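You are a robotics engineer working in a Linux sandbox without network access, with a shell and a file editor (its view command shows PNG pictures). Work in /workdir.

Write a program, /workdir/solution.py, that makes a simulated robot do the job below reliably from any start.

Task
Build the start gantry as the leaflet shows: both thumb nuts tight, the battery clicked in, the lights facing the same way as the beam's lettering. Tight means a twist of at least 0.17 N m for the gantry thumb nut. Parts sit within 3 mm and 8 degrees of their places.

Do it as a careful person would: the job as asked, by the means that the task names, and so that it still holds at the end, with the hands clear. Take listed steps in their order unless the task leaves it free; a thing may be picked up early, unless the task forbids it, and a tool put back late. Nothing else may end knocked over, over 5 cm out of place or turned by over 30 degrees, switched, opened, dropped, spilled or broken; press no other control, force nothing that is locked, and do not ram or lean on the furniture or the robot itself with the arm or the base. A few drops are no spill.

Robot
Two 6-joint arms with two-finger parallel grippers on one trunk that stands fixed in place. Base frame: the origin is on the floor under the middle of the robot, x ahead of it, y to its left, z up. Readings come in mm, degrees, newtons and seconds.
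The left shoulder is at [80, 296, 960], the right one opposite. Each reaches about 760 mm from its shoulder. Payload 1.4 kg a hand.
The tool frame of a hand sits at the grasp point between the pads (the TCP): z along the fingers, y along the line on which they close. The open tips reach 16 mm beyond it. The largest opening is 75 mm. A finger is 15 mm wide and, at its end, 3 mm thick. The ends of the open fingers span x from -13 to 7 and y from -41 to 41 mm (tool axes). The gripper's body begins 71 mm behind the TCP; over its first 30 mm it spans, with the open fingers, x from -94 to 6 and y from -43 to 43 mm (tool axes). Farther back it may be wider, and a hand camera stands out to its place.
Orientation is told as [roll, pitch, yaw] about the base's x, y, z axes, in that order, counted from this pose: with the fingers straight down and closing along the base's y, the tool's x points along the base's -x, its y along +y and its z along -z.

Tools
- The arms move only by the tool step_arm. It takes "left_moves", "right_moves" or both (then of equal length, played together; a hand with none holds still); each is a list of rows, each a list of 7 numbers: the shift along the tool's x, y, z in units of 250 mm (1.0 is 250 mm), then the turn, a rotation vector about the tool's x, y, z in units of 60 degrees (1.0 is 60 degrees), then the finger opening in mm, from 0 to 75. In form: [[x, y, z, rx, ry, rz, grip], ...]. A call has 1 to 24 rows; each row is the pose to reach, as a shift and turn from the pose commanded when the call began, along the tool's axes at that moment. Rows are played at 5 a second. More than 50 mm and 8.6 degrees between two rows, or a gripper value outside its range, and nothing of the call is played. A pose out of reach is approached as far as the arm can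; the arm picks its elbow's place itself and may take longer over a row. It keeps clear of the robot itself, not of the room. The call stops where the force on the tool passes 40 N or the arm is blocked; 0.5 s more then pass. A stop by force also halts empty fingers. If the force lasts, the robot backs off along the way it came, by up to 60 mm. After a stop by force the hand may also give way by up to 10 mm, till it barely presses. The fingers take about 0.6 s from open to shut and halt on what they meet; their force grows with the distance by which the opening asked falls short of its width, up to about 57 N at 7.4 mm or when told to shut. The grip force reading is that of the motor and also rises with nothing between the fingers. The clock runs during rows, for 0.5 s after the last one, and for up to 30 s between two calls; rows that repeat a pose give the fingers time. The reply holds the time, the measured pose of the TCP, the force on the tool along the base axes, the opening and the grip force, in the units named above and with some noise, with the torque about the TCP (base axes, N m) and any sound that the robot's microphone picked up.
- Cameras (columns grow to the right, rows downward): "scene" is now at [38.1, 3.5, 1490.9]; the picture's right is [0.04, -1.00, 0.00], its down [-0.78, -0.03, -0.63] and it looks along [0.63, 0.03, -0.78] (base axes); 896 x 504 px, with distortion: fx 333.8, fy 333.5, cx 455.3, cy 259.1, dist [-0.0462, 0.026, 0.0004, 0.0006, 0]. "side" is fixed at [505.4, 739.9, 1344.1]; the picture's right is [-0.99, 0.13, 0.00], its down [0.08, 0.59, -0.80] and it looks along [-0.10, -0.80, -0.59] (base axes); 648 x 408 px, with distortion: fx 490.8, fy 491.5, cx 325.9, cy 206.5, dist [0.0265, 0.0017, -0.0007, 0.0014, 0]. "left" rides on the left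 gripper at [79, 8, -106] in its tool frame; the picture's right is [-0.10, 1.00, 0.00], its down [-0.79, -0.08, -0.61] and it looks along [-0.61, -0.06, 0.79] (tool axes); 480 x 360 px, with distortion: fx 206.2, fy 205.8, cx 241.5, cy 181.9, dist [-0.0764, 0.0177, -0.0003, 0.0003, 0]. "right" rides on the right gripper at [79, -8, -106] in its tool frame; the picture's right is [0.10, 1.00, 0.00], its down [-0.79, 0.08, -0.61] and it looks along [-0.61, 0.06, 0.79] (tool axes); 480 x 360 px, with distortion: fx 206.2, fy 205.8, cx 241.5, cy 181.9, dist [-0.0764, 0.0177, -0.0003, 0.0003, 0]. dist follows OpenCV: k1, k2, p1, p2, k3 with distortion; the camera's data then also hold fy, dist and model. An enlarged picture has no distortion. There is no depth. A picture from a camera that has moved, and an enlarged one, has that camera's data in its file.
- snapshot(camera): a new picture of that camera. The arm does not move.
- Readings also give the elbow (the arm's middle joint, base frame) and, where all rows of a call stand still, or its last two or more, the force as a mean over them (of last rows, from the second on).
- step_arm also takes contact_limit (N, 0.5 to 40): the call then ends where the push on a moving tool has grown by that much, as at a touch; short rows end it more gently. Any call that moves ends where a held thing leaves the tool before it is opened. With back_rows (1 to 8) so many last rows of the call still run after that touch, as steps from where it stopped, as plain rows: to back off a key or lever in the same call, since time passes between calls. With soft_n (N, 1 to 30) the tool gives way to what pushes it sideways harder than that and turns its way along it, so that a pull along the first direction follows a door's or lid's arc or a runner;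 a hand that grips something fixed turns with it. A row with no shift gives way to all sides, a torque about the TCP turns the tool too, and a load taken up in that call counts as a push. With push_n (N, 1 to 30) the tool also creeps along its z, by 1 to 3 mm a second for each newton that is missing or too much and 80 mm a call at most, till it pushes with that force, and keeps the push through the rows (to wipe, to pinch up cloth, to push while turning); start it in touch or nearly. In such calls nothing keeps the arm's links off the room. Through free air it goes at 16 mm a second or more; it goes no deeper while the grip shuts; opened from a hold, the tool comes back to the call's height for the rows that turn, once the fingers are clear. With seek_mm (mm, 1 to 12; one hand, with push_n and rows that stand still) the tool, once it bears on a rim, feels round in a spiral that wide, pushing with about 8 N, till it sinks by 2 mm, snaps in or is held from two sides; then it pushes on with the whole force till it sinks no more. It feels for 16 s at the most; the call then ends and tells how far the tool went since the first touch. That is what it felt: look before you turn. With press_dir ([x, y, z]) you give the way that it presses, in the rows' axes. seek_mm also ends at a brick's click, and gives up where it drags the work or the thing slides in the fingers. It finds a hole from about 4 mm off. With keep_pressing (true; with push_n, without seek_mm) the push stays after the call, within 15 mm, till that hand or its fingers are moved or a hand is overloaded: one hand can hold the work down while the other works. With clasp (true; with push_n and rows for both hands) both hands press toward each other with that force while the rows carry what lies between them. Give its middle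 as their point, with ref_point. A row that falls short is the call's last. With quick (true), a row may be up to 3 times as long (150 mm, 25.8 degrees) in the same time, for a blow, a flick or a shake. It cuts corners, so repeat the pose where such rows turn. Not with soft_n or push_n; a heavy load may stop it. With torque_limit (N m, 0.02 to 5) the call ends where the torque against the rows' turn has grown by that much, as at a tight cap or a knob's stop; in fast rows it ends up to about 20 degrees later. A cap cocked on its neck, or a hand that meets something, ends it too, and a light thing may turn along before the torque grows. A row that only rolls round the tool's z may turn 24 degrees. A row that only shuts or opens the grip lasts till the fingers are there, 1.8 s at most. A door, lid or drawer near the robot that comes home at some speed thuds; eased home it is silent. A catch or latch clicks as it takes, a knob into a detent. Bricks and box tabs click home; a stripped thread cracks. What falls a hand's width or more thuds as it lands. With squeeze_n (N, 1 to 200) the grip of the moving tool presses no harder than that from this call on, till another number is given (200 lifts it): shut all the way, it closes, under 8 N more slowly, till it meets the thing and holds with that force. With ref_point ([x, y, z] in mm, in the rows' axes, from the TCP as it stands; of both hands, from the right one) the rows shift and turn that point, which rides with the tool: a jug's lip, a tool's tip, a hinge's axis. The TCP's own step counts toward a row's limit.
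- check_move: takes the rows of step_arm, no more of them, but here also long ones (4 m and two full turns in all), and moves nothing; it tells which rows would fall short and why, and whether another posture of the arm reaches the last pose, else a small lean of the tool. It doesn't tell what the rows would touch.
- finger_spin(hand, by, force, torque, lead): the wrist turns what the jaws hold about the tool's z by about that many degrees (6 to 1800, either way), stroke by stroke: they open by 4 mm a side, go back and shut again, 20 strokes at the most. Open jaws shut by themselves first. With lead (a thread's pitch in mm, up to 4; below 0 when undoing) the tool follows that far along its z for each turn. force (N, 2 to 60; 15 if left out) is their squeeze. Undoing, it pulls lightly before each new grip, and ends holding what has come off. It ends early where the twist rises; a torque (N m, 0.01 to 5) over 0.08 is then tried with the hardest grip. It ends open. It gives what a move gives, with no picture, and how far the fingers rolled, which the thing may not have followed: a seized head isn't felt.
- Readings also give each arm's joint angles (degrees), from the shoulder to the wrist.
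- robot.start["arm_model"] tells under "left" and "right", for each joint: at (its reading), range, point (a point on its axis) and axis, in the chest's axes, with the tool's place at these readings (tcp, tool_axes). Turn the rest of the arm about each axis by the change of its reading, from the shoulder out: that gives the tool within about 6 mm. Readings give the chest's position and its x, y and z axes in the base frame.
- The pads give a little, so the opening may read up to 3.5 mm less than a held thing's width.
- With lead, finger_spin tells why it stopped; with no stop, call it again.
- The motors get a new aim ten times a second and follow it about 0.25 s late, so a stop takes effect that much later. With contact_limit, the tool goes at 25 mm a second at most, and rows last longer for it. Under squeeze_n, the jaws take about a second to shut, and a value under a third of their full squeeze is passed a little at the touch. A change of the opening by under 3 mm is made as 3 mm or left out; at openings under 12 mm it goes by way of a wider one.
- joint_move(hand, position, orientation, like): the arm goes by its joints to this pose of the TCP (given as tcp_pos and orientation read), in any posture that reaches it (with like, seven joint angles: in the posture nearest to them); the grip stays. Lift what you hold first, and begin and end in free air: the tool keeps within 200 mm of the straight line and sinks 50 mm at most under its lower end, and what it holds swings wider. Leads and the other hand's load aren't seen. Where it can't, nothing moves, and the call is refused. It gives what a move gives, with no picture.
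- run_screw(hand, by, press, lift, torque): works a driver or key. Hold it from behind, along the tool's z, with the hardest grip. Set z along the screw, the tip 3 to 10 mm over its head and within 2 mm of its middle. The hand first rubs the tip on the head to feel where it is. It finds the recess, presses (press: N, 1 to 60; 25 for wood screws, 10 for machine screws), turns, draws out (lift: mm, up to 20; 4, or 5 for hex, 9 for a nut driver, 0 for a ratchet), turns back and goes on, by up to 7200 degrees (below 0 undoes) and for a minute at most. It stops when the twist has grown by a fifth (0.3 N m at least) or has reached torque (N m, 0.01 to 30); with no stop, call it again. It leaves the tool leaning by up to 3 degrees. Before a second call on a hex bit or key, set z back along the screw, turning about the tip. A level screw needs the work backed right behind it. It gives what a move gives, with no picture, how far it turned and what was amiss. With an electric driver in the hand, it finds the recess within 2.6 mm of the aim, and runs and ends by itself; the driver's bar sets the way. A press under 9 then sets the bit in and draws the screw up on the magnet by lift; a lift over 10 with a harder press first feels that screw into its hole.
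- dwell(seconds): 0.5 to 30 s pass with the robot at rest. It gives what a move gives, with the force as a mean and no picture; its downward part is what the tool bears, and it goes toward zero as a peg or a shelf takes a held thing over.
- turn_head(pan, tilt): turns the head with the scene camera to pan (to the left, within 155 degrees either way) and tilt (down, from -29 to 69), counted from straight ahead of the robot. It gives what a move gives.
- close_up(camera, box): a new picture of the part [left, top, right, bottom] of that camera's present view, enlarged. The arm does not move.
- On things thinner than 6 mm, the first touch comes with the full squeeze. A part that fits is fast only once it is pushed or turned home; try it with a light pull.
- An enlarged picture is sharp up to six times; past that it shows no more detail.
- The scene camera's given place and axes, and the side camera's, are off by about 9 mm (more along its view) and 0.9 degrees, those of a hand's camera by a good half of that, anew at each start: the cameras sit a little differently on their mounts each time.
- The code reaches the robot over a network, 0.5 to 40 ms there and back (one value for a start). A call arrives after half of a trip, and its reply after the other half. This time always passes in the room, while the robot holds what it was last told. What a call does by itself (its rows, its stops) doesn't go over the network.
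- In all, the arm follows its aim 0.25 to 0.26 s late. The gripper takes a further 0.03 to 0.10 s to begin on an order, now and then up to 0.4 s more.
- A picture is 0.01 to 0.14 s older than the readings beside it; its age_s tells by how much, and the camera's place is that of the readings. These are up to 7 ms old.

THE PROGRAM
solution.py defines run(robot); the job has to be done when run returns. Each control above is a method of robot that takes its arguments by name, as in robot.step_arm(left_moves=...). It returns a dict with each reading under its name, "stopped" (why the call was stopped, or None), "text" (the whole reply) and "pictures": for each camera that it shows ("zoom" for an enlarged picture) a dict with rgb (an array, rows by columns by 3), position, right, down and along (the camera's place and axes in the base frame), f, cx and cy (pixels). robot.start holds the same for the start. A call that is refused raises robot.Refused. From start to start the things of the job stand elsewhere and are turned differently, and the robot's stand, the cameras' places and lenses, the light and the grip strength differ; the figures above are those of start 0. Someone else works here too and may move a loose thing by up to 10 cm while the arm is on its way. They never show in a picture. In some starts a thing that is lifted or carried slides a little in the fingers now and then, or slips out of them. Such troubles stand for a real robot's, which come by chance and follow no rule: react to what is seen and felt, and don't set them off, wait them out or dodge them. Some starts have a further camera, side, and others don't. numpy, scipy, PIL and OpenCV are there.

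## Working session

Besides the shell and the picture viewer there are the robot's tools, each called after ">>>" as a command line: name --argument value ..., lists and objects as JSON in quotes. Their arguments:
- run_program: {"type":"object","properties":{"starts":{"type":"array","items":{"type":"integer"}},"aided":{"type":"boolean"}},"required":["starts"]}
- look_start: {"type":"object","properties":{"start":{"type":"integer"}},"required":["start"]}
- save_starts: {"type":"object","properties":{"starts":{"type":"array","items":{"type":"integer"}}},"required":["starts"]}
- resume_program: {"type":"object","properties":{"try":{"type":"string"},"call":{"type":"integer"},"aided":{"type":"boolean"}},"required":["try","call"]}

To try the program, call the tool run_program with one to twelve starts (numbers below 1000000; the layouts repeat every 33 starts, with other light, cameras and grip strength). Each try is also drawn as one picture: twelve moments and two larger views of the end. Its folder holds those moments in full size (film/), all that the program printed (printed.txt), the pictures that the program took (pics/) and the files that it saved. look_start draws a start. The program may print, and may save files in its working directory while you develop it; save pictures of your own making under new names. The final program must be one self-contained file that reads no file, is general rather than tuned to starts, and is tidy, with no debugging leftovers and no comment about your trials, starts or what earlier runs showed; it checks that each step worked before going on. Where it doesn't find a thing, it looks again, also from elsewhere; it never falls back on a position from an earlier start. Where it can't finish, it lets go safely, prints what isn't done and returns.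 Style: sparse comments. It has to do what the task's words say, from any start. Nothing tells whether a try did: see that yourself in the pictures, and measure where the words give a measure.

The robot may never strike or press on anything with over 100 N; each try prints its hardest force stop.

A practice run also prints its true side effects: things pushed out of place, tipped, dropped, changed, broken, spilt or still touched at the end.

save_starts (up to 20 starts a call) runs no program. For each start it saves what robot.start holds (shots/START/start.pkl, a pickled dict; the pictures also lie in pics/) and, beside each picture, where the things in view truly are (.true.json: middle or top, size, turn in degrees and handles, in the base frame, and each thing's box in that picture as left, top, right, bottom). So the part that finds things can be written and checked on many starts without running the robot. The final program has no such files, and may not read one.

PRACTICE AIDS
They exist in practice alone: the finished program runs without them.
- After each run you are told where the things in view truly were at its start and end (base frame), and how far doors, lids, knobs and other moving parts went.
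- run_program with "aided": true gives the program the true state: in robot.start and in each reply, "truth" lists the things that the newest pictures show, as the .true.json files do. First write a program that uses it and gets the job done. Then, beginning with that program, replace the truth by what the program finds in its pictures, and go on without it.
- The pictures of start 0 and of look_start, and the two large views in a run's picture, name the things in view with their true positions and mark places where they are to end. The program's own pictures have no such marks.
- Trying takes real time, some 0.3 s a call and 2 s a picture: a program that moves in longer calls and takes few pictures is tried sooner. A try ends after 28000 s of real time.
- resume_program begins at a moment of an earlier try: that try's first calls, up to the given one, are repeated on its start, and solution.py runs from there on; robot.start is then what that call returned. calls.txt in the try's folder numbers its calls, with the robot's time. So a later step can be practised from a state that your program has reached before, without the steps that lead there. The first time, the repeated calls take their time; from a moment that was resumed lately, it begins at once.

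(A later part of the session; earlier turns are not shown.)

```bash
cd /workdir && cat src/e_arm.py src/d_belief.py
```

```text
# ---------------------------------------------------------------- moving the arms

# By joint, backward and forward: how far it trails its command, and the least one-row pulse that moves it.
TRAIL = np.array([[0.35, 1.3, 1.25, 0.95, 0.9, 0.9], [0.35, 1.3, 0.8, 0.9, 0.9, 0.9]]) * RAD
PULSE = np.array([[1.2, 2.05, 1.9, 1.0, 1.25, 1.15], [1.2, 1.55, 1.5, 1.0, 1.25, 1.15]]) * RAD
PULSE_GAIN = np.array([0.2, 0.57, 0.63, 0.29, 0.36, 0.33])
PULSE_NOISE = np.array([0.12, 0.06, 0.07, 0.04, 0.04, 0.04]) * RAD
STIFFNESS = np.array([80, 80, 80, 10, 10, 10.0])
JOINTS = np.arange(6)
CHOICES = np.array(list(itertools.product((0, 1), repeat=6))[1:], bool)


class Trouble(Exception):
    """A step went wrong."""


class Changed(Trouble):
    """Things are not as they were planned for."""


class Stopped(Trouble):
    """The robot ended a move early."""


def play(orders, **options):
    """Plays commanded joint angles, one a row, on one arm or on both; each comes with the way in which it ends."""
    poses = {arm: [arm.aim] for arm in orders}
    for row in zip(*(fk(arm.hand, np.array(commands)) for arm, (commands, _) in orders.items())):
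        gaps = [gap(T, poses[arm][-1]) for arm, T in zip(orders, row)]
        n = max(math.ceil(max(np.linalg.norm(d[:3]) / 48, np.linalg.norm(d[3:]) / (8.3 * RAD), 1)) for d in gaps)
        for arm, d in zip(orders, gaps):
            poses[arm] += [nudged(poses[arm][-1], d * (k + 1) / n) for k in range(n)]
    count = len(poses[arm])
    for first in range(1, count, 24):
        for arm in orders:
            steps = inv(arm.aim) @ np.array(poses[arm][first:first + 24])
            options[arm.hand + '_moves'] = np.array([[*(T[:3, 3] / 250), *(rotvec(T) / (60 * RAD)), arm.grip]
                                                     for T in steps]).tolist()
        try:
            reply = arm.robot.step_arm(**options)
        except arm.robot.Refused as refusal:
            raise Trouble(f'a move was refused: {refusal}') from None
        for arm, (_, way) in orders.items():
            arm.aim = poses[arm][first:first + 24][-1]
            arm.take(reply, way if first + 24 >= count and not reply['stopped'] else None)
        if reply['stopped']:
            for arm in orders:
                arm.regain()
            raise Stopped(reply['stopped'])


class Arm:
    """Moves one arm in its true joint angles, allowing for friction."""

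    def __init__(self, robot, belief, hand):
        self.robot, self.belief, self.hand = robot, belief, hand
        self.aim = read_pose(robot.start, hand)
        self.grip = min(75.0, robot.start[hand + '_width'])
        self.trail, self.pulse, self.heard = TRAIL.copy(), PULSE.copy(), ''
        self.take(robot.start)

    def take(self, reply, last_way=None):
        self.reply, self.width = reply, reply[self.hand + '_width']
        self.heard += str(reply.get('heard', ''))
        self.belief.moved(self.hand, read_joints(reply, self.hand), last_way)

    @property
    def q(self):
        return self.belief.joints(self.hand)

    @property
    def read(self):
        return self.belief.read[self.hand]

    @property
    def pose(self):
        return self.belief.pose(self.hand)

    def solve(self, T):
        return ik(self.hand, inv(self.belief.local['robot']) @ T)

    def send(self, commands, last_way=None, **options):
        play({self: (commands, last_way)}, **options)

    def regain(self):
        """Sets the commanded pose to the measured one."""
        position, orientation = (list(self.reply[self.hand + key]) for key in ('_tcp_pos', '_orientation'))
        self.aim = read_pose(self.reply, self.hand)
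        try:
            self.take(self.robot.joint_move(hand=self.hand, position=position, orientation=orientation))
        except self.robot.Refused:
            pass

    def fingers(self, width, **options):
        rows = 2 + round(abs(width - self.width) / 30)
        self.grip = float(width)
        self.send([self.read] * rows, **options)

    def commands(self, path, force=0.0):
        """Commands that lead the joints through these angles, and then let the push go; also the last way taken.

        On the way the tool bears up, or below 0 down, with that force."""
        commands, here, way = [], self.q, np.zeros(6)
        for q in path:
            way = np.where(way * (q - here) > 0, way + q - here, q - here)
            sense = np.clip(way / (0.25 * RAD), -1, 1)
            wanted = q - self.belief.misreading(self.hand, q, sense)
            if force:
                wanted += jacobian(self.hand, q)[2] * force / 1000 / STIFFNESS
            commands.append(wanted + sense * self.trail[(sense > 0).astype(int), JOINTS])
            here = q
        return commands + commands[-1:] * 2 + [wanted], way

    def follow(self, corners, speed=45.0, **options):
        """Goes through these joint angles at about `speed` mm a row."""
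        path = [self.q]
        for q in corners:
            d = gap(fk(self.hand, q), fk(self.hand, path[-1]))
            n = max(np.linalg.norm(d[:3]), 6 * np.linalg.norm(d[3:]) / RAD, 5 * abs(q - path[-1]).max() / RAD, 1) / speed
            path += list(np.linspace(path[-1], q, math.ceil(n) + 1)[1:])
        commands, way = self.commands(path[1:])
        self.send(commands, way, **options)
        late = np.clip((commands[-1] - self.read) * np.sign(way), -0.5 * RAD, 0.5 * RAD)
        self.trail[(way > 0).astype(int), JOINTS] += 0.15 * late * (abs(way) > 3 * RAD)
        self.trail = np.clip(self.trail, 0.4 * TRAIL, 1.8 * TRAIL)

    def path(self, poses):
        path = self.solve(np.array(poses))
        if room(path).min() < -3:
            raise Trouble(f"a pose is out of the {self.hand} arm's reach")
        return path

    def line(self, *poses, speed=15.0, **options):
        """Takes the tool straight from pose to pose."""
        steps = [self.pose]
        for T in poses:
            start, d = steps[-1], gap(T, steps[-1])
            n = math.ceil(max(np.linalg.norm(d[:3]), 3 * np.linalg.norm(d[3:]) / RAD, 1) / speed)
            steps += [nudged(start, d * (k + 1) / n) for k in range(n)]
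        self.follow(self.path(steps[1:]), **options)

    def settle(self, T, point=(0, 0, 0), across=0.8, up=1.2, tilt=1.5, yaw=1.5, tries=6, way=EZ):
        """Edges up to a pose by short pulses, which move the joints by less than they would slip.

        The tolerances hold at a point of the tool, and `up` along that way. Returns whether it was there already."""
        scale = np.diag(1 / np.array([across, across, up, tilt * RAD, tilt * RAD, yaw * RAD]))
        scale[:2, 2] = -way[:2] / way[2] / across
        for k in range(tries):
            miss = scale @ np.r_[apply(T, point) - apply(self.pose, point), gap(T, self.pose)[3:]]
            if abs(miss).max() < 1:
                return k == 0
            J = scale @ jacobian(self.hand, self.q, apply(self.pose, point))
            effect, plans = np.linalg.norm(J, axis=0), []
            for used in CHOICES:
                step = np.zeros(6)
                A = J[:, used]
                step[used] = np.linalg.solve(A.T @ A + np.diag((0.2 * effect[used]) ** 2), A.T @ miss)
                noise = effect * (PULSE_NOISE + 0.2 * abs(step)) * used
                plans.append((((J @ step - miss) ** 2).sum() + (noise ** 2).sum(), step))
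            step = min(plans, key=lambda plan: plan[0])[1]
            if abs(step).max() > 1.2 * RAD:
                self.line(T)
            else:
                self.tap(step)
        return False

    def tap(self, step):
        start, forward = self.read, (step > 0).astype(int)
        while True:
            push = np.sign(step) * (self.pulse[forward, JOINTS] + abs(step) / PULSE_GAIN)
            d = gap(fk(self.hand, start + push), self.aim)
            if abs(step).max() < 0.05 * RAD or (np.linalg.norm(d[:3]) < 46 and np.linalg.norm(d[3:]) < 8 * RAD):
                break
            step = step * 0.85
        self.send([start + push, start + step])
        short = np.clip((abs(step) - (self.read - start) * np.sign(step)) / PULSE_GAIN, -0.6 * RAD, 0.6 * RAD)
        self.pulse[forward, JOINTS] += 0.45 * short * (step != 0)
        self.pulse = np.clip(self.pulse, 0.5 * PULSE, 2 * PULSE)

    def arc(self, point):
        """The way along which the shoulder alone moves a point of the tool, for each millimetre of height."""
        way = jacobian(self.hand, self.q, apply(self.pose, point))[:3, 1]
        return way / way[2]

    def sink(self, depth, point=(0, 0, 0)):
        """Lowers a point of the tool softly, by the shoulder alone. Returns how far it sank."""
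        before = apply(self.pose, point)
        step = np.zeros(6)
        step[1] = -depth / jacobian(self.hand, self.q, before)[2, 1]
        lead = np.sign(step) * self.trail[int(depth > 0)]
        self.send([self.read + lead + step * k for k in (0.3, 0.65, 1, 1)])
        return before[2] - apply(self.pose, point)[2]

    def strain(self, force, point=(0, 0, 0), torque=(0, 0, 0)):
        """How far the commands must lead the joints for a point of the tool to push so, in N and N m."""
        J = jacobian(self.hand, self.q, apply(self.pose, point))
        return J.T @ np.r_[np.asarray(force) / 1000, torque] / STIFFNESS

    def press(self, force, point=(0, 0, 0)):
        start, lead = self.read, self.strain(-force * EZ, point)
        self.send([start + lead * k for k in (0.3, 0.6, 1, 1)])

    def twist(self, torque, force):
        """Turns the tool clockwise with that torque beyond the wrist's friction. Returns how far it gave, in degrees."""
        start, before = self.read, self.pose
        angle = torque / STIFFNESS[5] + self.trail[1, 5]
        lead = self.solve(nudged(before, np.r_[0, 0, 0, 0, 0, -angle])) - self.q + self.strain(-force * EZ)
        self.send([start + lead] * 3)
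        return -gap(self.pose, before)[5] / RAD

    def relax(self):
        self.send([self.read] * 2)

    def wiggle(self, point, radius, force):
        """Rubs a point of the tool round a widening circle, with a light push down."""
        J = jacobian(self.hand, self.q, apply(self.pose, point))[:2, 3:5]
        start, push = self.read, self.strain(-force * EZ, point)
        push[1] = max(push[1], self.pulse[1, 1] + 0.3 * RAD)
        rows = []
        for a in np.linspace(0, 6 * math.pi, 19):
            step = np.zeros(6)
            reach = self.trail[1, 3:5] + radius * (0.4 + 0.1 * a / math.pi) / np.maximum(np.linalg.norm(J, axis=0), 120)
            step[3:] = np.r_[reach * (math.cos(a), math.sin(a)), 2 * RAD * math.sin(1.5 * a)]
            rows.append(start + push + step)
        self.send(rows + [start + push] * 2)


# ---------------------------------------------------------------- what is believed about the arms and the parts

# Per joint: zero error, give under load, play in the gears, and what is left over at each pose.
JOINT_ERRORS = np.array([[0] * 6, [0, 0.03, 0.18, 0.1, 0.4, 0.3], [-0.16, -0.07, -0.02, -0.05, -0.1, -0.12], [0] * 6]) * RAD
JOINT_DOUBTS = np.array([[1, 1.5, 2, 2.5, 1.5, 2], [0, 0.05, 0.12, 0.2, 0.3, 0.3], [0.03] * 6,
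                         [0.06, 0.04, 0.04, 0.06, 0.08, 0.1]]) * RAD


class Belief:
    """A Kalman filter over the joints' errors and a tree of frames: the robot, its cameras and the things."""

    def __init__(self):
        self.cov = np.zeros((0, 0))
        self.slot, self.parent, self.local = {}, {}, {}
        self.errors, self.read, self.play = {}, {}, {}
        self.put('robot', None, tf(), variance((0, 0, 2), (0.05, 0.05, 0)))
        for hand in SIDE:
            self.reset(hand, np.diag(JOINT_DOUBTS.ravel() ** 2))
            self.errors[hand], self.play[hand] = JOINT_ERRORS.copy(), np.zeros(6)

    def reset(self, name, cov):
        if name not in self.slot:
            self.slot[name] = np.arange(len(cov)) + len(self.cov)
            self.cov = np.pad(self.cov, (0, len(cov)))
        at = self.slot[name]
        self.cov[at], self.cov[:, at] = 0, 0
        self.cov[np.ix_(at, at)] = cov

    def put(self, name, parent, T, cov):
        self.reset(name, cov)
        self.parent[name], self.local[name] = parent, T

    def copy(self):
        return copy.deepcopy((self.cov, self.local, self.errors))

    def restore(self, saved):
        self.cov, self.local, self.errors = copy.deepcopy(saved)

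    def loosen(self, name, cov, about=(0, 0, 0)):
        """Allows for an unseen move of a thing, turning about a point of its own."""
        M = lever(-self.local[name][:3, :3] @ about)
        self.cov[np.ix_(self.slot[name], self.slot[name])] += M @ cov @ M.T

    def moved(self, hand, q, last_way=None):
        """Takes new joint readings; `last_way` is the step by which a long move ended."""
        step = q - self.read.get(hand, q)
        self.read[hand] = q
        self.play[hand] = np.clip(self.play[hand] + step / (0.15 * RAD), -1, 1)
        if last_way is not None:
            self.play[hand] = np.where(abs(last_way) > 0.5 * RAD, np.sign(last_way), self.play[hand])
        keep = np.exp(-abs(step) / (0.4 * RAD))
        zeros, rest = self.slot[hand][:6], self.slot[hand][18:]
        self.errors[hand][3] *= keep
        self.cov[rest] *= keep[:, None]
        self.cov[:, rest] *= keep
        self.cov[rest, rest] += (1 - keep ** 2) * JOINT_DOUBTS[3] ** 2
        self.cov[zeros, zeros] += (0.02 * RAD) ** 2 * abs(step).max()

    def misreading(self, hand, q, play):
        """By how much the joints truly stand beyond their readings there."""
        zero, give, slack, _ = self.errors[hand]
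        return zero + give * loads(hand, q) + slack * play

    def joints(self, hand):
        q = self.read[hand]
        return q + self.misreading(hand, q, self.play[hand]) + self.errors[hand][3]

    def frame(self, name):
        """A frame's pose in the room, and how that is nudged by the filter's errors."""
        G = np.zeros((6, len(self.cov)))
        if name is None:
            return tf(), G
        if name in SIDE:
            q, parent = self.joints(name), 'robot'
            factors = np.r_[np.ones(6), loads(name, self.read[name]), self.play[name], np.ones(6)]
            local, own = fk(name, q), np.tile(jacobian(name, q), 4) * factors
        else:
            parent, local, own = self.parent[name], self.local[name], np.eye(6)
        outer, G = self.frame(parent)
        G = lever(outer[:3, :3] @ local[:3, 3]) @ G
        G[:, self.slot[name]] += axes(outer) @ own
        return outer @ local, G

    def pose(self, name):
        if name in SIDE:
            return self.local['robot'] @ fk(name, self.joints(name))
        return tf() if name is None else self.pose(self.parent[name]) @ self.local[name]

    def between(self, observer, name):
        """A frame's pose in the observer's frame, and how that is nudged by the filter's errors."""
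        (C, GC), (T, GT) = self.frame(observer), self.frame(name)
        return inv(C) @ T, axes(C).T @ (GT - lever(T[:3, 3] - C[:3, 3]) @ GC)

    def doubt(self, observer, name):
        """The covariance of a frame's pose against the observer's, in the room's axes."""
        A = axes(self.pose(observer)) @ self.between(observer, name)[1]
        return A @ self.cov @ A.T

    def excuse(self, observer, name, off):
        """Allows for a sighting that is much farther off than expected. Returns the noise to add to it."""
        cov = np.outer(off, off) + np.diag(off ** 2)
        free = np.zeros(6) if name in SIDE else np.ones(6) if self.parent[name] else np.array([1, 1, 0, 0, 0, 1])
        if free.any():
            A = axes(self.pose(self.parent[name]))
            self.loosen(name, A.T @ (cov * np.outer(free, free)) @ A)
        return cov * np.outer(1 - free, 1 - free)

    def shift(self, change):
        for name, at in self.slot.items():
            if name in SIDE:
                self.errors[name] += change[at].reshape(4, 6)
            else:
                self.local[name] = nudged(self.local[name], change[at])

    def observe(self, observer, name, seen, information):
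        """Takes a pose that was measured in the observer's frame and axes."""
        change = np.zeros(len(self.cov))
        for _ in range(2):
            T, A = self.between(observer, name)
            gain = self.cov @ A.T @ np.linalg.solve(np.eye(6) + information @ A @ self.cov @ A.T, information)
            more = gain @ (gap(seen, T) + A @ change) - change
            self.shift(more)
            change += more
        self.cov -= gain @ A @ self.cov
        self.cov = (self.cov + self.cov.T) / 2

    def hand_over(self, name, parent):
        """From now on the thing rides with this parent."""
        T, A = self.between(parent, name)
        F = np.eye(len(self.cov))
        F[self.slot[name]] = A
        self.cov = F @ self.cov @ F.T
        self.parent[name], self.local[name] = parent, T

    def relabel(self, name, symmetry):
        """Names a thing's pose by another of the poses that look the same."""
        at, M = self.slot[name], lever(self.local[name][:3, :3] @ symmetry[:3, 3])
        self.cov[at] = M @ self.cov[at]
        self.cov[:, at] = self.cov[:, at] @ M.T
        self.local[name] = self.local[name] @ symmetry
```

```bash
cd /workdir && cat src/f_eyes.py
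```

```text
# ---------------------------------------------------------------- the things

UPRIGHT, OVER = np.eye(3), rx(math.pi)
FACE_UP, FACE_DOWN, LEFT_DOWN, RIGHT_DOWN = (r(a * RAD) for r, a in ((rx, -90), (rx, 90), (ry, -90), (ry, 90)))
ANY_FACE = [(R, 360) for R in (UPRIGHT, FACE_UP, FACE_DOWN, LEFT_DOWN, RIGHT_DOWN, OVER)]


def spins(n):
    return np.array([tf(R=rz(2 * math.pi * k / n)) for k in range(n)])


class Thing:
    """A shape with what is needed to find it and to handle it.

    Its colour shows along a spine of some girth. `rests` pairs each tilt in which it can lie with the turn that
    repeats it, `tippy` is the cost of putting it down so, and `twins` are the turns that leave it looking the same.
    A pinch is an axis, two corners 1 mm inside the block that the fingers take, and the points to take it at;
    without points it is taken as low as the table allows.
    """

    def __init__(self, shape, colour, spine, girth, rests, pinches=(), twins=spins(1), tippy=(0,) * 6):
        self.shape, self.colour, self.girth, self.rests = shape, colour, girth, rests
        self.pinches, self.twins, self.tippy = pinches, twins, tippy
        self.spine = np.atleast_2d(np.array(spine, float))


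def nearest_twin(thing, T, wanted):
    """The symmetry by which a pose comes nearest to another."""
    return max(thing.twins, key=lambda S: np.trace(wanted[:3, :3].T @ T[:3, :3] @ S[:3, :3]))


def all_things():
    def along(a, b, n=8):
        return np.linspace(a, b, n)

    never = np.inf
    things = {
        'leaflet': Thing(leaflet_shape(), WHITE, along((-210, 0, 0), (210, 0, 0)), 10, [(rz(-110 * RAD), 40)]),
        'base': Thing(base_shape(), CHEQUER, along((-90, 0, 5), (90, 0, 5)), 18, [(UPRIGHT, 180)], twins=spins(2)),
        'beam': Thing(beam_shape(), BLUE, along((-130, 0, 10), (130, 0, 10)), 12, ANY_FACE[:3] + ANY_FACE[5:],
                      [(axis, (-50, -12, 1), (50, 12, 15), [(x, 0, 8)]) for axis, x in ((1, -2), (2, -13))],
                      tippy=(0, 0, 0, never)),
        'rack': Thing(rack_shape(), SHADE, along((-78, 0, 16), (78, 0, 16), 4), 5, [(rz(60 * RAD), 60)], twins=spins(2)),
        'battery': Thing(battery_shape(), DARK, (0, 0, 23), 12, ANY_FACE[1:] + ANY_FACE[:1],
                         [(axis, (-12, -7.5, 1), (12, 7.5, 45), [(0, 0, 23), (0, 0, 36)][:2 - axis // 2])
                          for axis in range(3)],
                         tippy=(0, never, 0.5, 0.5, never, 0.2)),
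        'flag': Thing(flag_shape(), WHITE, (0, 0, 22), 8, ANY_FACE[:4],
                      [(axis, (-8, -8, 13), (8, 8, 33), [(0, 0, 25)]) for axis in (0, 1)], tippy=(2, 0, 0, never))}
    for name, colour in (('red', RED), ('yellow', YELLOW), ('green', GREEN)):
        things[name + ' light'] = Thing(light_shape(colour), colour, (0, 0, 26), 11, ANY_FACE,
                                        [(0, (-11, -9, 13), (11, 9, 39), [(0, 0, 29), (0, 0, 20)]),
                                         (1, (-9, -12, 17), (9, 9, 37), [(0, -1.5, 29)])], tippy=(1, 0, 0.3, 0, 0, 0))
    for number in '12':
        things['tower ' + number] = Thing(
            tower_shape(), GREY, along((0, 0, 10), (0, 0, 110)), 11, [(UPRIGHT, 90), (LEFT_DOWN, 180)],
            [(1, (-12, -11, 0), (12, 11, 120), [(0, 0, 108), (0, 0, 92), (0, 0, 70)])],
            np.vstack([spins(4), spins(4) @ tf((0, 0, TOWER), OVER)]), (0, never))
    for number in '12':
        things['nut ' + number] = Thing(nut_shape(), ORANGE, (0, 0, 8), 10, [(UPRIGHT, 1), (FACE_UP, 180)],
                                        [(1, (-4, -11.6, 0), (4, 11.6, 12), [])], spins(24), (0, never))
    return things


# ---------------------------------------------------------------- looking

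MOUNT = np.array([79.5, 7.75, -106.35])
SCENE = 'scene camera'
hand_model = functools.lru_cache(8)(lambda halves: hand_shape(halves / 2))


class Eyes:
    """Takes pictures, and brings the belief in line with what they show."""

    def __init__(self, robot, belief, arms, things):
        self.robot, self.belief, self.arms, self.things = robot, belief, arms, things
        self.known, self.phantoms, self.wood, self.surprised = [], [], (195, 158, 104), False
        self.lenses = {name + ' camera': picture for name, picture in robot.start['pictures'].items()}
        for hand in SIDE:
            M = inv(read_pose(robot.start, hand)) @ camera_pose(self.lenses[hand + ' camera'])
            belief.put(hand + ' camera', hand, tf(MOUNT * (1, SIDE[hand], 1), M[:3, :3]), variance((4.5, 3, 5.5), 0.45))

    def face_table(self):
        self.robot.turn_head(pan=0, tilt=56)
        picture = self.robot.snapshot(camera='scene')['pictures']['scene']
        self.belief.put(SCENE, 'robot', camera_pose(picture), variance(8, 0.8))

    def shape(self, name):
        return hand_model(round(2 * self.arms[name].width)) if name in SIDE else self.things[name].shape

    def corners(self, name):
        return apply(self.belief.pose(name), self.shape(name).corners)

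    def picture(self, camera, points=None, margin=0.0):
        """An enlarged picture that holds these points and `margin` mm round them; without points, the whole view."""
        lens, C = self.lenses[camera], self.belief.pose(camera)
        size = np.array(lens['rgb'].shape[1::-1])
        low, high = np.zeros(2), size
        if points is not None:
            c = apply(inv(C), np.atleast_2d(points))
            depth = np.maximum(c[:, 2:], 20)
            xy = c[:, :2] / depth
            r2 = np.minimum((xy ** 2).sum(1, keepdims=True), 2.5)
            k1, k2 = lens.get('dist', (0, 0))[:2]
            uv = xy * (1 + k1 * r2 + k2 * r2 ** 2) * lens['f'] + (lens['cx'], lens['cy'])
            pad = margin * lens['f'] / depth
            low, high = np.clip((uv - pad).min(0), 0, size), np.clip((uv + pad).max(0), 0, size)
        half = size / 2 * np.clip(((high - low) / size).max(), 1 / 6, 1)
        middle = np.clip((low + high) / 2, half, size - half)
        box = [int(v) for v in np.r_[middle - half, middle + half]]
        view = View(self.robot.close_up(camera=camera.split()[0], box=box)['pictures']['zoom'], C, self.wood)
        view.camera, self.wood = camera, view.wood
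        return view

    def blockers(self, view, name, centre, reach):
        """What may stand between the camera and a ball."""
        eye, found = view.pose[:3, 3], []
        way, distance = unit(centre - eye), np.linalg.norm(centre - eye)
        for other in self.known + list(SIDE):
            if other == name:
                continue
            parts = [(self.shape(other), self.belief.pose(other))]
            if other in SIDE and not view.camera.startswith(other):
                parts.append((Balls(other, self.arms[other].q, self.arms[other].width), tf()))
            for shape, T in parts:
                d = apply(T, shape.centre) - eye
                t = np.clip(d @ way, 0, distance)
                if np.linalg.norm(d - t * way) < shape.reach + reach * t / distance:
                    found.append((shape, T))
        return found

    def spread(self, camera, name):
        """By how many millimetres the thing's outline may be off across the view."""
        T, shape = self.belief.pose(name), self.shape(name)
        cov, eye = self.belief.doubt(camera, name), self.belief.pose(camera)[:3, 3]
        worst = 0.0
        for p in apply(T, shape.centre + 0.5 * np.diag(np.ptp(shape.corners, axis=0))) if name not in SIDE else [T[:3, 3]]:
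            way = unit(p - eye)
            A = (np.eye(3) - np.outer(way, way)) @ lever(p - T[:3, 3])[:3]
            worst = max(worst, np.linalg.eigvalsh(A @ cov @ A.T)[-1])
        return math.sqrt(worst)

    def measure(self, views, name, least=0.6, start=None):
        """Fits a known thing in the pictures: True if it is there, False if it isn't, None if it is out of sight."""
        camera, shape, T = views[0].camera, self.shape(name), self.belief.pose(name)
        for view in views:
            view.pose = self.belief.pose(camera)
        blockers = self.blockers(views[0], name, apply(T, shape.centre), shape.reach + 20)
        if probes(views[0], shape, T, blockers, 3)[1].clip(0).sum() < 60:
            return None
        best = track(views, shape, T, self.belief.doubt(camera, name), self.spread(camera, name), blockers, start)
        if best.length < 25:
            return None
        self.trace(views, name, best, blockers)  #D
        if best.backed < least or best.coloured < -0.35:
            return False
        self.accept(camera, name, best)
        return True

    def gone(self, view, name):
        """Whether a picture shows the thing's place, without the thing."""
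        shape, T = self.shape(name), self.belief.pose(name)
        view.pose, centre = self.belief.pose(view.camera), apply(T, shape.centre)
        blockers = self.blockers(view, name, centre, shape.reach + 10)
        uv, area, _ = probes(view, shape, T)
        distance = np.linalg.norm(centre - view.pose[:3, 3])
        if not view.holds(uv, 8).all() or distance > 2.2 * view.f or centre[2] > view.pose[2, 3] - 0.4 * distance:
            return False
        T = slide(view, shape, T, 3 + 3 * self.spread(view.camera, name), blockers)
        (score,), seen = match(view, shape, T, blockers=blockers)
        return seen > 0.7 * area.clip(0).sum() and score < -0.15 * seen

    def accept(self, camera, name, seen):
        C = self.belief.pose(camera)
        noise = np.linalg.inv(seen.information + np.linalg.inv(variance(1e3, 1e3))) + variance(0.1, 0.06)
        off = gap(seen.pose, self.belief.pose(name))
        surprise = off @ np.linalg.solve(self.belief.doubt(camera, name) + noise, off)
        self.surprised = surprise > 25
        if self.surprised:
            noise = noise + self.belief.excuse(camera, name, off)
        self.belief.observe(camera, name, inv(C) @ seen.pose, np.linalg.inv(axes(C).T @ noise @ axes(C)))

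    def check_fingers(self, hand):
        view = self.picture(hand + ' camera', [apply(self.belief.pose(hand), (0, y, z))
                                               for y in (-40, 40) for z in (-40, 16)], 10)
        return self.measure([view], hand)

    def overview(self):
        return self.picture(SCENE, [(x, y, TABLE) for x in (170, 850) for y in (-620, 560)])

    def find_table(self, view):
        """Finds the table by its far edge and right end, and the leaflet by the notch that it makes in that edge."""
        grid = np.stack(np.meshgrid(np.arange(200, 1000, 4.0), np.arange(-800, 600, 4.0)), -1)
        uv = view.project(lifted(grid.reshape(-1, 2), TABLE))[0].reshape(grid.shape)
        wood = cv2.morphologyEx((sample(view.colour(WOOD), uv) * view.holds(uv) > 0.5).astype(np.uint8),
                                cv2.MORPH_OPEN, np.ones((5, 5)))
        labels = cv2.connectedComponents(wood)[1]
        top = labels == np.bincount(labels[labels > 0], minlength=2)[1:].argmax() + 1
        if top.sum() < 4000:
            raise Trouble('the table was not seen')
        edge = np.array([row[on][-1] for row, on in zip(grid, top) if on.any()])
        R = max((rz(a * RAD)[:2, :2] for a in np.arange(-15, 15.1, 0.5)),
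                key=lambda R: np.exp(-abs(edge @ R[:, 0] - np.percentile(edge @ R[:, 0], 88)) / 5).sum())
        corner = R @ (np.percentile(edge @ R[:, 0], 88), np.percentile(grid[top] @ R[:, 1], 0.3))
        T = tf(np.r_[corner, TABLE], rz(heading(R)))
        seen = fit([view], table_shape(), T, np.linalg.inv(variance((15, 15, 4), (0.4, 0.4, 2))), (), 16)
        self.trace([view], 'table', seen, ())  #D
        self.belief.put('table', None, T, variance((40, 40, 0.1), (0.01, 0.01, 10)))
        self.accept(SCENE, 'table', seen._replace(information=np.linalg.inv(variance((4, 4, 8), (2, 2, 0.5)))))
        depth, along = ((edge - corner) @ R).T
        notch = (depth < -70) & (depth > -300) & (along > 60) & (along < TABLE_WIDTH - 60)
        if notch.sum() > 40:
            self.find(view, 'leaflet', [np.r_[np.median(edge[notch], axis=0), TABLE]])

    def on_table(self, points, margin):
        x, y, _ = apply(inv(self.belief.pose('table')), points).T
        return (x < -margin) & (x > margin - TABLE_DEPTH) & (y > margin) & (y < TABLE_WIDTH - margin)

    def suspects(self, view, name, count):
        """The spots on the table where a picture shows the thing's colour, and no known thing accounts for it."""
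        thing, free = self.things[name], np.ones(view.size[::-1], np.float32)
        for other in self.known:
            for block, half in self.shape(other).blocks if other != name else ():
                uv, depth = view.project(apply(self.belief.pose(other) @ block, (half + 1.5) * CUBE))
                if depth.min() > 20:
                    cv2.fillConvexPoly(free, cv2.convexHull(uv.astype(np.int32)), 0.4 * (other[:-1] == name[:-1]))
        heat = view.colour(thing.colour) * free
        heat = view.blurred(heat, 0.6 * thing.girth) - 1.5 * view.blurred(heat, 2.2 * thing.girth)
        heat *= np.minimum(4 * view.blurred(view.colour(WOOD), 3 * thing.girth), 1)
        for hand, arm in self.arms.items():
            P, radii = arm_balls(hand, arm.q, arm.width)
            radii = radii + 3 + 2 * math.sqrt(np.trace(self.belief.doubt(view.camera, hand)[:3, :3]) / 3)
            for (u, v), depth, radius in zip(*view.project(P), radii):
                if depth > 2 * radius + 20:
                    cv2.circle(heat, (int(u), int(v)), int(radius * view.f / depth), 0, -1)
        step = min(8, thing.girth)
        grid = lifted(np.stack(np.meshgrid(np.arange(150, 900, step), np.arange(-650, 620, step)), -1).reshape(-1, 2), 0)
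        grid = grid[self.on_table(grid, 0)]
        reach = np.linalg.norm(thing.spine[-1] - thing.spine[0]) / 2
        best, spots = np.zeros(len(grid)), grid.copy()
        for R, period in thing.rests[:2 if thing.colour == GREY else 1]:
            level = reach > 0 and abs((R @ unit(thing.spine[-1] - thing.spine[0]))[2]) < 0.5
            span = min(period, 180) * RAD
            for yaw in np.linspace(0, span, math.ceil(span * reach / thing.girth * 1.5) if level else 1, endpoint=False):
                spine = apply(resting(thing.shape, rz(yaw) @ R, (0, 0)), thing.spine)
                uv = view.project((grid[:, None] + spine).reshape(-1, 3))[0].reshape(len(grid), -1, 2)
                score = np.sqrt((sample(heat, uv.swapaxes(0, 1)).T * view.holds(uv)).clip(0)).mean(1) ** 2
                spots[score > best] = grid[score > best] + spine.mean(0)
                best = np.maximum(best, score)
        for other in self.known:
            if other != name and other[:-1] == name[:-1]:
                best[np.linalg.norm((spots - self.corners(other).mean(0))[:, :2], axis=1) < 24] = 0
        for other, point in self.phantoms:
            if other[:-1] == name[:-1] and view.camera == SCENE:
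                best[np.linalg.norm((spots - point)[:, :2], axis=1) < 20] *= 0.1
        found = []
        while len(found) < count and best.max() > 0.03:
            found.append(spots[best.argmax()].copy())
            best[np.linalg.norm((spots - found[-1])[:, :2], axis=1) < 30 + 0.4 * reach] = 0
        return found

    def identify(self, view, name, point, span, believed=None):
        """The best fit of a thing that rests on the table near a point; its usual and its believed pose count more."""
        thing = self.things[name]
        blockers = self.blockers(view, name, point, thing.shape.reach + span)
        starts = guesses(view, thing.shape, thing.rests, thing.spine.mean(0), point, span, blockers, min(8, 2 * len(thing.rests)))
        tried = [self.examine(view, name, T, span, blockers) for T in starts + [believed] * (believed is not None)]

        def merit(f):
            usual = f.pose[2, :3] @ thing.rests[0][0][2] > 0.9
            return f.score + (usual + (believed is not None and f is tried[-1])) * (4 + 0.05 * f.length)

        best = max(tried, key=merit)
        self.trace([view], name, best, blockers, tried)  #D
        return best

    def examine(self, view, name, T, span, blockers):
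        shape = self.shape(name)
        T = slide(view, shape, T, span / 5, blockers, level=True)
        prior = np.linalg.inv(variance((10, 10, 5), (1.5, 1.5, 12)))
        return fit([view], shape, T, prior, blockers, 1.5 + shape.reach / 60)

    def find(self, view, name, points=None):
        """Searches a picture for a thing that rests on the table, and looks closer at what may be it."""
        thing, found = self.things[name], []
        view.pose = self.belief.pose(view.camera)
        span = 12 + 0.2 * thing.shape.reach
        for point in points or self.suspects(view, name, 4):
            close = self.picture(view.camera, point, span + (1.1 if len(thing.spine) > 1 else 1.5) * thing.shape.reach)
            found.append(self.identify(close, name, point, span))
            if found[-1].backed > 0.7 and found[-1].coloured > 0.3 and found[-1].length > 60:
                break
        found = [f for f in found if f.backed > D('minb', 0.55) and f.coloured > 0 and f.length > 40]
        if found:
            seen = max(found, key=lambda f: f.score)
            if name in self.belief.local:
                seen = seen._replace(pose=seen.pose @ nearest_twin(thing, seen.pose, self.belief.pose(name)))
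            self.lay(view.camera, name, seen)
        return bool(found)

    def lay(self, camera, name, seen):
        """Starts afresh with a thing that was seen resting on the table."""
        self.belief.put(name, None, seen.pose, np.zeros((6, 6)))
        self.lay_as_is(name, 40, 30)
        self.accept(camera, name, seen)
        if name not in self.known:
            self.known.append(name)

    def lay_as_is(self, name, shift=3, yaw=5):
        shape, T = self.shape(name), self.belief.pose(name)
        R = max((R for R, _ in self.things[name].rests), key=lambda R: max(R[2] @ (T @ S)[2, :3] for S in self.things[name].twins))
        T = T @ max(self.things[name].twins[::-1], key=lambda S: round(R[2] @ (T @ S)[2, :3], 3) + 1e-4 * np.trace(S))
        self.belief.put(name, None, resting(shape, rz(heading(T[:3, :3] @ R.T)) @ R, apply(T, shape.centre)), np.zeros((6, 6)))
        lying = R[2, 2] < 0.9
        self.belief.loosen(name, variance((shift, shift, 0.3 + 0.3 * lying), (0.2 + lying, 0.2 + lying, yaw)), shape.centre)

    def trace(self, *a): pass  #D
```

```bash
cd /workdir && cat exp/devtools.py exp/e11.py exp/e14.py build.py lg.sh mt.py t25.py all25.sh; ls runs
```

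```text
import pickle, time, sys, traceback
class Log:
    before = 0
    def __init__(s, robot):
        s.r = robot; s.log = []; s.start = robot.start; s.Refused = robot.Refused; s.t = 0; s.n = 0; s.add('start', {}, robot.start)
    def add(s, n, k, r):
        d = {a: b for a, b in r.items() if a != 'pictures'}
        d['pics'] = {c: {a: b for a, b in p.items() if a != 'rgb'} for c, p in r.get('pictures', {}).items()}
        s.t = r.get('t', s.t); s.log.append((n, k, d))
    def save(s): pickle.dump(s.log, open('log.pkl', 'wb'))
    def __getattr__(s, n):
        def f(**k):
            try: r = getattr(s.r, n)(**k)
            except s.Refused as e:
                s.add(n, k, {'refused': str(e)}); open('log.txt', 'a').write(f'REFUSED {n} {e}\n'); raise
            s.add(n, k, r)
            odd = [l for l in r.get('text', '').splitlines() if n != 'close_up' and not l.startswith(('t:', 'left', 'right', 'chest', 'head', 'stops so', 'taken', 'stopped ', 'stopped in'))]
            if odd or r.get('stopped'): open('log.txt', 'a').write(f'{s.t:5.0f} [{len(s.log)}] SAYS {(r.get("stopped") or "")[:90]} {odd}\n'[:300].rstrip() + '\n')
            return r
        return f
np.set_printoptions(precision=2, suppress=True, linewidth=200)
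SC = np.array([1, 1, 1, RAD, RAD, RAD])
def _trace(self, views, name, best, blockers, tried=()):
    view = views[0]; im = np.clip(view.image[..., ::-1], 0, 255).astype(np.uint8).copy()
    shape = table_shape() if name == 'table' else self.shape(name)
    e = seen_edges(view, shape, best.pose, blockers, .5)
    if e is not None:
        for (u, v), k in zip(e['uv'], edge_terms(view, e, best.pose, .2)[3]): cv2.circle(im, (int(u*16), int(v*16)), 10, (0,255,0) if k > .5 else (255,0,255), -1, cv2.LINE_AA, 4)
    n = len(self.robot.log); off = gap(best.pose, self.belief.pose(name)) / SC if name in self.known + list(SIDE) else np.zeros(6)
    text = f'{n} t{self.robot.t:.0f} {view.camera[:5]} {name} b{best.backed:.2f} c{best.coloured:.2f} L{best.length:.0f}'
    cv2.putText(im, text, (2, 13), 0, .45, (0,0,255), 1); cv2.putText(im, str(off.round(1)), (2, 28), 0, .45, (0,0,255), 1)
    self.k = getattr(self, 'k', 0) + 1
    cv2.imwrite(f'f{self.k:03d}_{name.replace(" ", "")}.jpg', im, [cv2.IMWRITE_JPEG_QUALITY, 85])
    open('log.txt', 'a').write(f'      f{self.k:03d} {text} {off.round(1)}{" id" if tried else ""}\n')
def _note(self, text):
    open('log.txt', 'a').write(f'{self.robot.t:5.0f} [{len(self.robot.log)}] {text}\n')
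if 'Eyes' in globals(): Eyes.trace = _trace
if 'Hands' in globals(): Hands.note = _note
def checkpoint(j, tag):
    n = len(j.robot.log) - 1 + getattr(j.robot, 'before', 0)
    s = dict(belief=j.belief.__dict__, eyes={k: getattr(j.eyes, k) for k in ('known', 'phantoms', 'wood')},
             lenses={c: {k: (v.shape if k == 'rgb' else v) for k, v in p.items()} for c, p in j.eyes.lenses.items()},
             arms={h: {k: ({a: b for a, b in v.items() if a != 'pictures'} if k == 'reply' else v) for k, v in a.__dict__.items() if k not in ('robot', 'belief')} for h, a in j.arms.items()},
             job={k: v for k, v in j.__dict__.items() if k in ('fitted', 'site', 'done')}, n=n)
    pickle.dump(s, open(f'ck{n:04d}_{tag.replace(" ", "")}.pkl', 'wb'))
def resumed(robot, path):
    s = pickle.load(open(path, 'rb')); r = Log(robot); r.before = s['n']
    pics = {c.split()[0]: dict(p, rgb=np.zeros(p['rgb'], np.uint8)) for c, p in s['lenses'].items()}
    r.start = dict(s['arms']['left']['reply'], **{k: v for k, v in s['arms']['right']['reply'].items() if k.startswith('right')}, pictures=pics)
    j = Builder(r); j.belief.__dict__.update(s['belief']); j.eyes.__dict__.update(s['eyes']); j.__dict__.update(s['job'])
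    for h, a in j.arms.items(): a.__dict__.update(s['arms'][h])
    return r, j
if 'Builder' in globals():
    _persist = Builder.persist
    def _kept(self, step, *args):
        checkpoint(self, step.__name__ + ''.join(args)); return _persist(self, step, *args)
    Builder.persist = _kept
def run(robot):
    r = Log(robot); j = Builder(r); t0 = time.process_time()
    try: j.build()
    except Trouble as e: print('GAVE UP', e)
    except Exception: print(traceback.format_exc()[-600:])
    r.save(); print('cpu', round(time.process_time() - t0))
CK, FIRST = '/workdir/runs/017_start7/ck0644_stepbattery.pkl', 'battery'
def run(robot):
    r, j = resumed(robot, CK)
    try:
        names = list(j.seats)
        for name in names[names.index(FIRST):]: j.persist(j.step, name)
        for hand in SIDE: j.park(hand)
    except Trouble as e: print('GAVE UP', e)
    except Exception: print(traceback.format_exc()[-900:])
    r.save()
import sys,re,glob,json,os
"""build.py [extra files]: dev build. build.py final: the tidy program."""
src=''.join(open(f).read() for f in sorted(glob.glob('/workdir/src/*.py')))
src=re.sub(r"D\('\w+', *(-?[\w.]+)\)",r'\1',src)
if sys.argv[1:]==['final']:
    src=''.join(l for l in src.splitlines(True) if not l.rstrip().endswith('#D'))
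else:
    src+=open('/workdir/exp/devtools.py').read()+''.join(open(f).read() for f in sys.argv[1:])
open('/workdir/solution.py','w').write(src);compile(src,'solution.py','exec');print(src.count('\n'),'lines')
#!/bin/bash
# lg.sh RUN [a]: notes of a run (a = with vision lines)
for d in runs/$1*; do echo "## $d"; if [ -z "$2" ]; then grep -v '^      f' $d/log.txt; else cat $d/log.txt; fi | sed -E 's/ +/ /g; s/\[ /[/g; s/([0-9]\.[0-9])[0-9]/\1/g'; done
"""mt.py RUN k1 k2 ... : montage of trace pictures, each scaled to 480 wide"""
import sys,glob,cv2,numpy as np
d=glob.glob('runs/'+sys.argv[1]+'*')[0]
ims=[]
for k in sys.argv[2:]:
    f=glob.glob(f'{d}/f{int(k):03d}_*')[0] if k.isdigit() else f'{d}/{k}'
    im=cv2.imread(f);s=480/im.shape[1];im=cv2.resize(im,None,fx=s,fy=s,interpolation=cv2.INTER_AREA)
    o=np.zeros((360,480,3),np.uint8);o[:im.shape[0]]=im[:360];cv2.putText(o,k[-20:],(2,354),0,.5,(0,255,255),1);ims.append(o)
c=min(len(ims),3 if len(ims)!=4 else 2)
while len(ims)%c: ims.append(np.zeros_like(ims[0]))
cv2.imwrite('v/m.png',np.vstack([np.hstack(ims[i:i+c]) for i in range(0,len(ims),c)]))
"""offline kinematic run of the whole job: t25.py START[:mod].. ; mod = seed for random tumbling/moving of parts"""
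from dev import *
import traceback,io,contextlib
OUT=[]
Hands.note=lambda s,t:OUT.append(t) if t.startswith(('==','TROUBLE','leaving','site','FAKE')) else None
Eyes.trace=lambda *a:None
def fake_play(orders,**o):
    for arm,(c,_) in orders.items():
        arm.belief.read[arm.hand]=np.array(c[-1]);arm.width=max(arm.grip,getattr(arm,'hw',0));arm.aim=fk(arm.hand,np.array(c[-1]));arm.robot.t+=.2*len(c)+.5
import dev;dev.play=fake_play
class V:
    def __init__(s,c): s.camera=c
Eyes.picture=lambda s,c,*a:V(c);Eyes.measure=lambda *a,**k:True
Hands.review=lambda *a:None;Hands.recognise=lambda *a:True
Arm.settle=lambda s,T,*a,**k:(s.line(T),True)[1]
Arm.sink=lambda *a:0;Arm.wiggle=lambda *a:0
def _press(s,*a): s.heard='snap'*(getattr(s,'top',0))
Arm.press=_press
def shut(s,hand,name,width,squeeze=0):
    a=s.arms[hand];a.hw=width;a.fingers(0);a.reply={hand+'_contact_force':0};a.top=name in s.fitted
Hands.shut=shut
_f=Arm.fingers
def fingers(s,w,**k):
    if w>0: s.hw=0
    _f(s,w)
Arm.fingers=fingers
def enter(s,hand,name,S,c): s.arms[hand].line(s.tool(name,S,0));return True
Builder.enter=enter;Builder.run_home=lambda *a:True
def screw(s,name):
    hand=max(SIDE,key=lambda h:len(s.stroke(h,name)[0]));tools,path=s.stroke(hand,name);s.note(f'== screw {hand} {7.8*len(path):.0f}')
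    if len(path)<6: raise Trouble('no stroke')
    s.park(OTHER[hand]);s.approach(hand,name,inv(s.pose(name))@tools[2],NUT_WIDTH+OPENING);s.let_go(hand)
    s.fitted[name]=tf(np.r_[s.fitted[name][:2,3],NUT_SEAT]);s.confirm(name,[hand+' camera'])
Builder.screw=screw
_sb=Builder.set_base_down
def sb(s,holds): _sb(s,holds)
Arm.strain=lambda *a,**k:np.zeros(6)
_cmd=Arm.commands
Arm.commands=lambda s,p,f=0:_cmd(s,p)
START=pickle.load(open('shots/0/start.pkl','rb'))
class R: start=START;Refused=KeyError;t=0
def layout(s):
    f=f'v/layout{s}.pkl'
    if not os.path.exists(f):
        c=pickle.load(open(sorted(glob.glob(f'runs/*_start{s}/ck*make_room*'))[-1],'rb'));b=Belief();b.__dict__.update(c['belief'])
        pickle.dump(({n:b.pose(n) for n in c['eyes']['known']},b.pose('table')),open(f,'wb'))
    return pickle.load(open(f,'rb'))
BASE=Builder(R())
def fresh(s,mod=None):
    j=copy.copy(BASE);j.robot=R();j.belief=Belief();j.arms={h:Arm(j.robot,j.belief,h) for h in SIDE};j.eyes=Eyes(j.robot,j.belief,j.arms,j.things)
    j.seats,j.fitted,j.done,j.site=all_seats(),{},[],None
    for h in SIDE: j.belief.errors[h]*=0;j.belief.read[h]=PARKED[h].copy()
    j.belief.put(SCENE,'robot',tf((40,0,1490)),np.eye(6)*1e-6)
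    th,table=layout(s);j.belief.put('table',None,table,np.eye(6)*1e-6)
    for n,T in th.items(): j.belief.put(n,None,T,np.eye(6)*1e-6);j.eyes.known.append(n)
    if mod is not None:
        rng=np.random.default_rng(mod*100+s)
        for n in j.seats:
            if n not in th or rng.random()<.35:
                t=j.things[n]
                for _ in range(200):
                    Rr=t.rests[rng.integers(len(t.rests))][0] if n.endswith(('light','flag')) else t.rests[0][0]
                    p=(j.pose(n)[:2,3] if n in th else np.array([450,0]))+rng.uniform(-70,70,2)
                    T=resting(t.shape,rz(rng.uniform(0,7) if n!='beam' else heading(j.pose(n))+rng.normal()*.2)@Rr,p)
                    if j.elbow_room(n,T[None],j.layout(n))[0]>12: break
                j.belief.put(n,None,T,np.eye(6)*1e-6);n in j.eyes.known or j.eyes.known.append(n)
    return j
def short(t):
    import re
    t=re.sub(r'(\d)\.\d+',r'\1',t.replace('== ','').replace(' light','').replace('stop None','').replace('cost ','').replace('left','L').replace('right','R').replace('tilt ','t').replace('blocking ','b').replace('False','0').replace('True','1'));return re.sub(r'\.? +',' ',t).strip()
if __name__=='__main__':
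  verbose='-v' in sys.argv
  for a in [a for a in sys.argv[1:] if a!='-v']:
    s,*m=map(int,a.split(':'));j=fresh(s,*m);OUT.clear();t0=time.time();res='ok'
    _p=Builder.persist
    try:
        j.persist(j.make_room)
        for n in j.seats: j.persist(j.step,n)
        for h in SIDE: j.park(h)
    except Trouble as e: res='FAIL '+str(e)
    except Exception: res='CRASH '+traceback.format_exc()[-700:]
    tr=list(dict.fromkeys(t for t in OUT if t.startswith(('TROUBLE','leaving'))))
    print(a,res,f'picks {sum(t.startswith("==") and "screw" not in t and "click" not in t for t in OUT)} cpu {time.time()-t0:.0f}',[short(t) for t in (dict.fromkeys(OUT) if verbose else tr)],flush=True)
#!/bin/bash
# all25.sh [suffix]: offline run of all layouts
export OMP_NUM_THREADS=1 OPENBLAS_NUM_THREADS=1
timeout 570 python3 t25.py $(for s in $(seq 0 2 32); do echo $s$1; done) > v/a.txt 2>&1 &
timeout 570 python3 t25.py $(for s in $(seq 1 2 32); do echo $s$1; done) > v/b.txt 2>&1; wait
cat v/a.txt v/b.txt | sort -n | sed -E 's/no way was found to bring the/noway/g; s/ to its place//g; s/TROUBLE/T/g' > v/c.txt
grep ' ok .*\[\]' v/c.txt | awk '{printf "%s(%s,%ss) ",$1,$4,$6}'; echo; grep -v ' ok .*\[\]' v/c.txt | cut -c1-260
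001_start0
004_start0
005_start0
006_start0
007_start12
007_start31
008_start0
008_start21
009_start0
009_start21
010_start0
010_start12
010_start21
010_start31
011_start1
011_start2
012_start10
012_start11
012_start12
012_start13
012_start14
012_start18
012_start20
012_start24
012_start27
012_start3
012_start31
012_start6
013_start27
013_start31
014_start7
015_start17
015_start28
015_start7
015_start9
016_start17
016_start28
016_start7
016_start9
017_start7
018_start7
019_start7
020_start7
021_start7
022_start7
```

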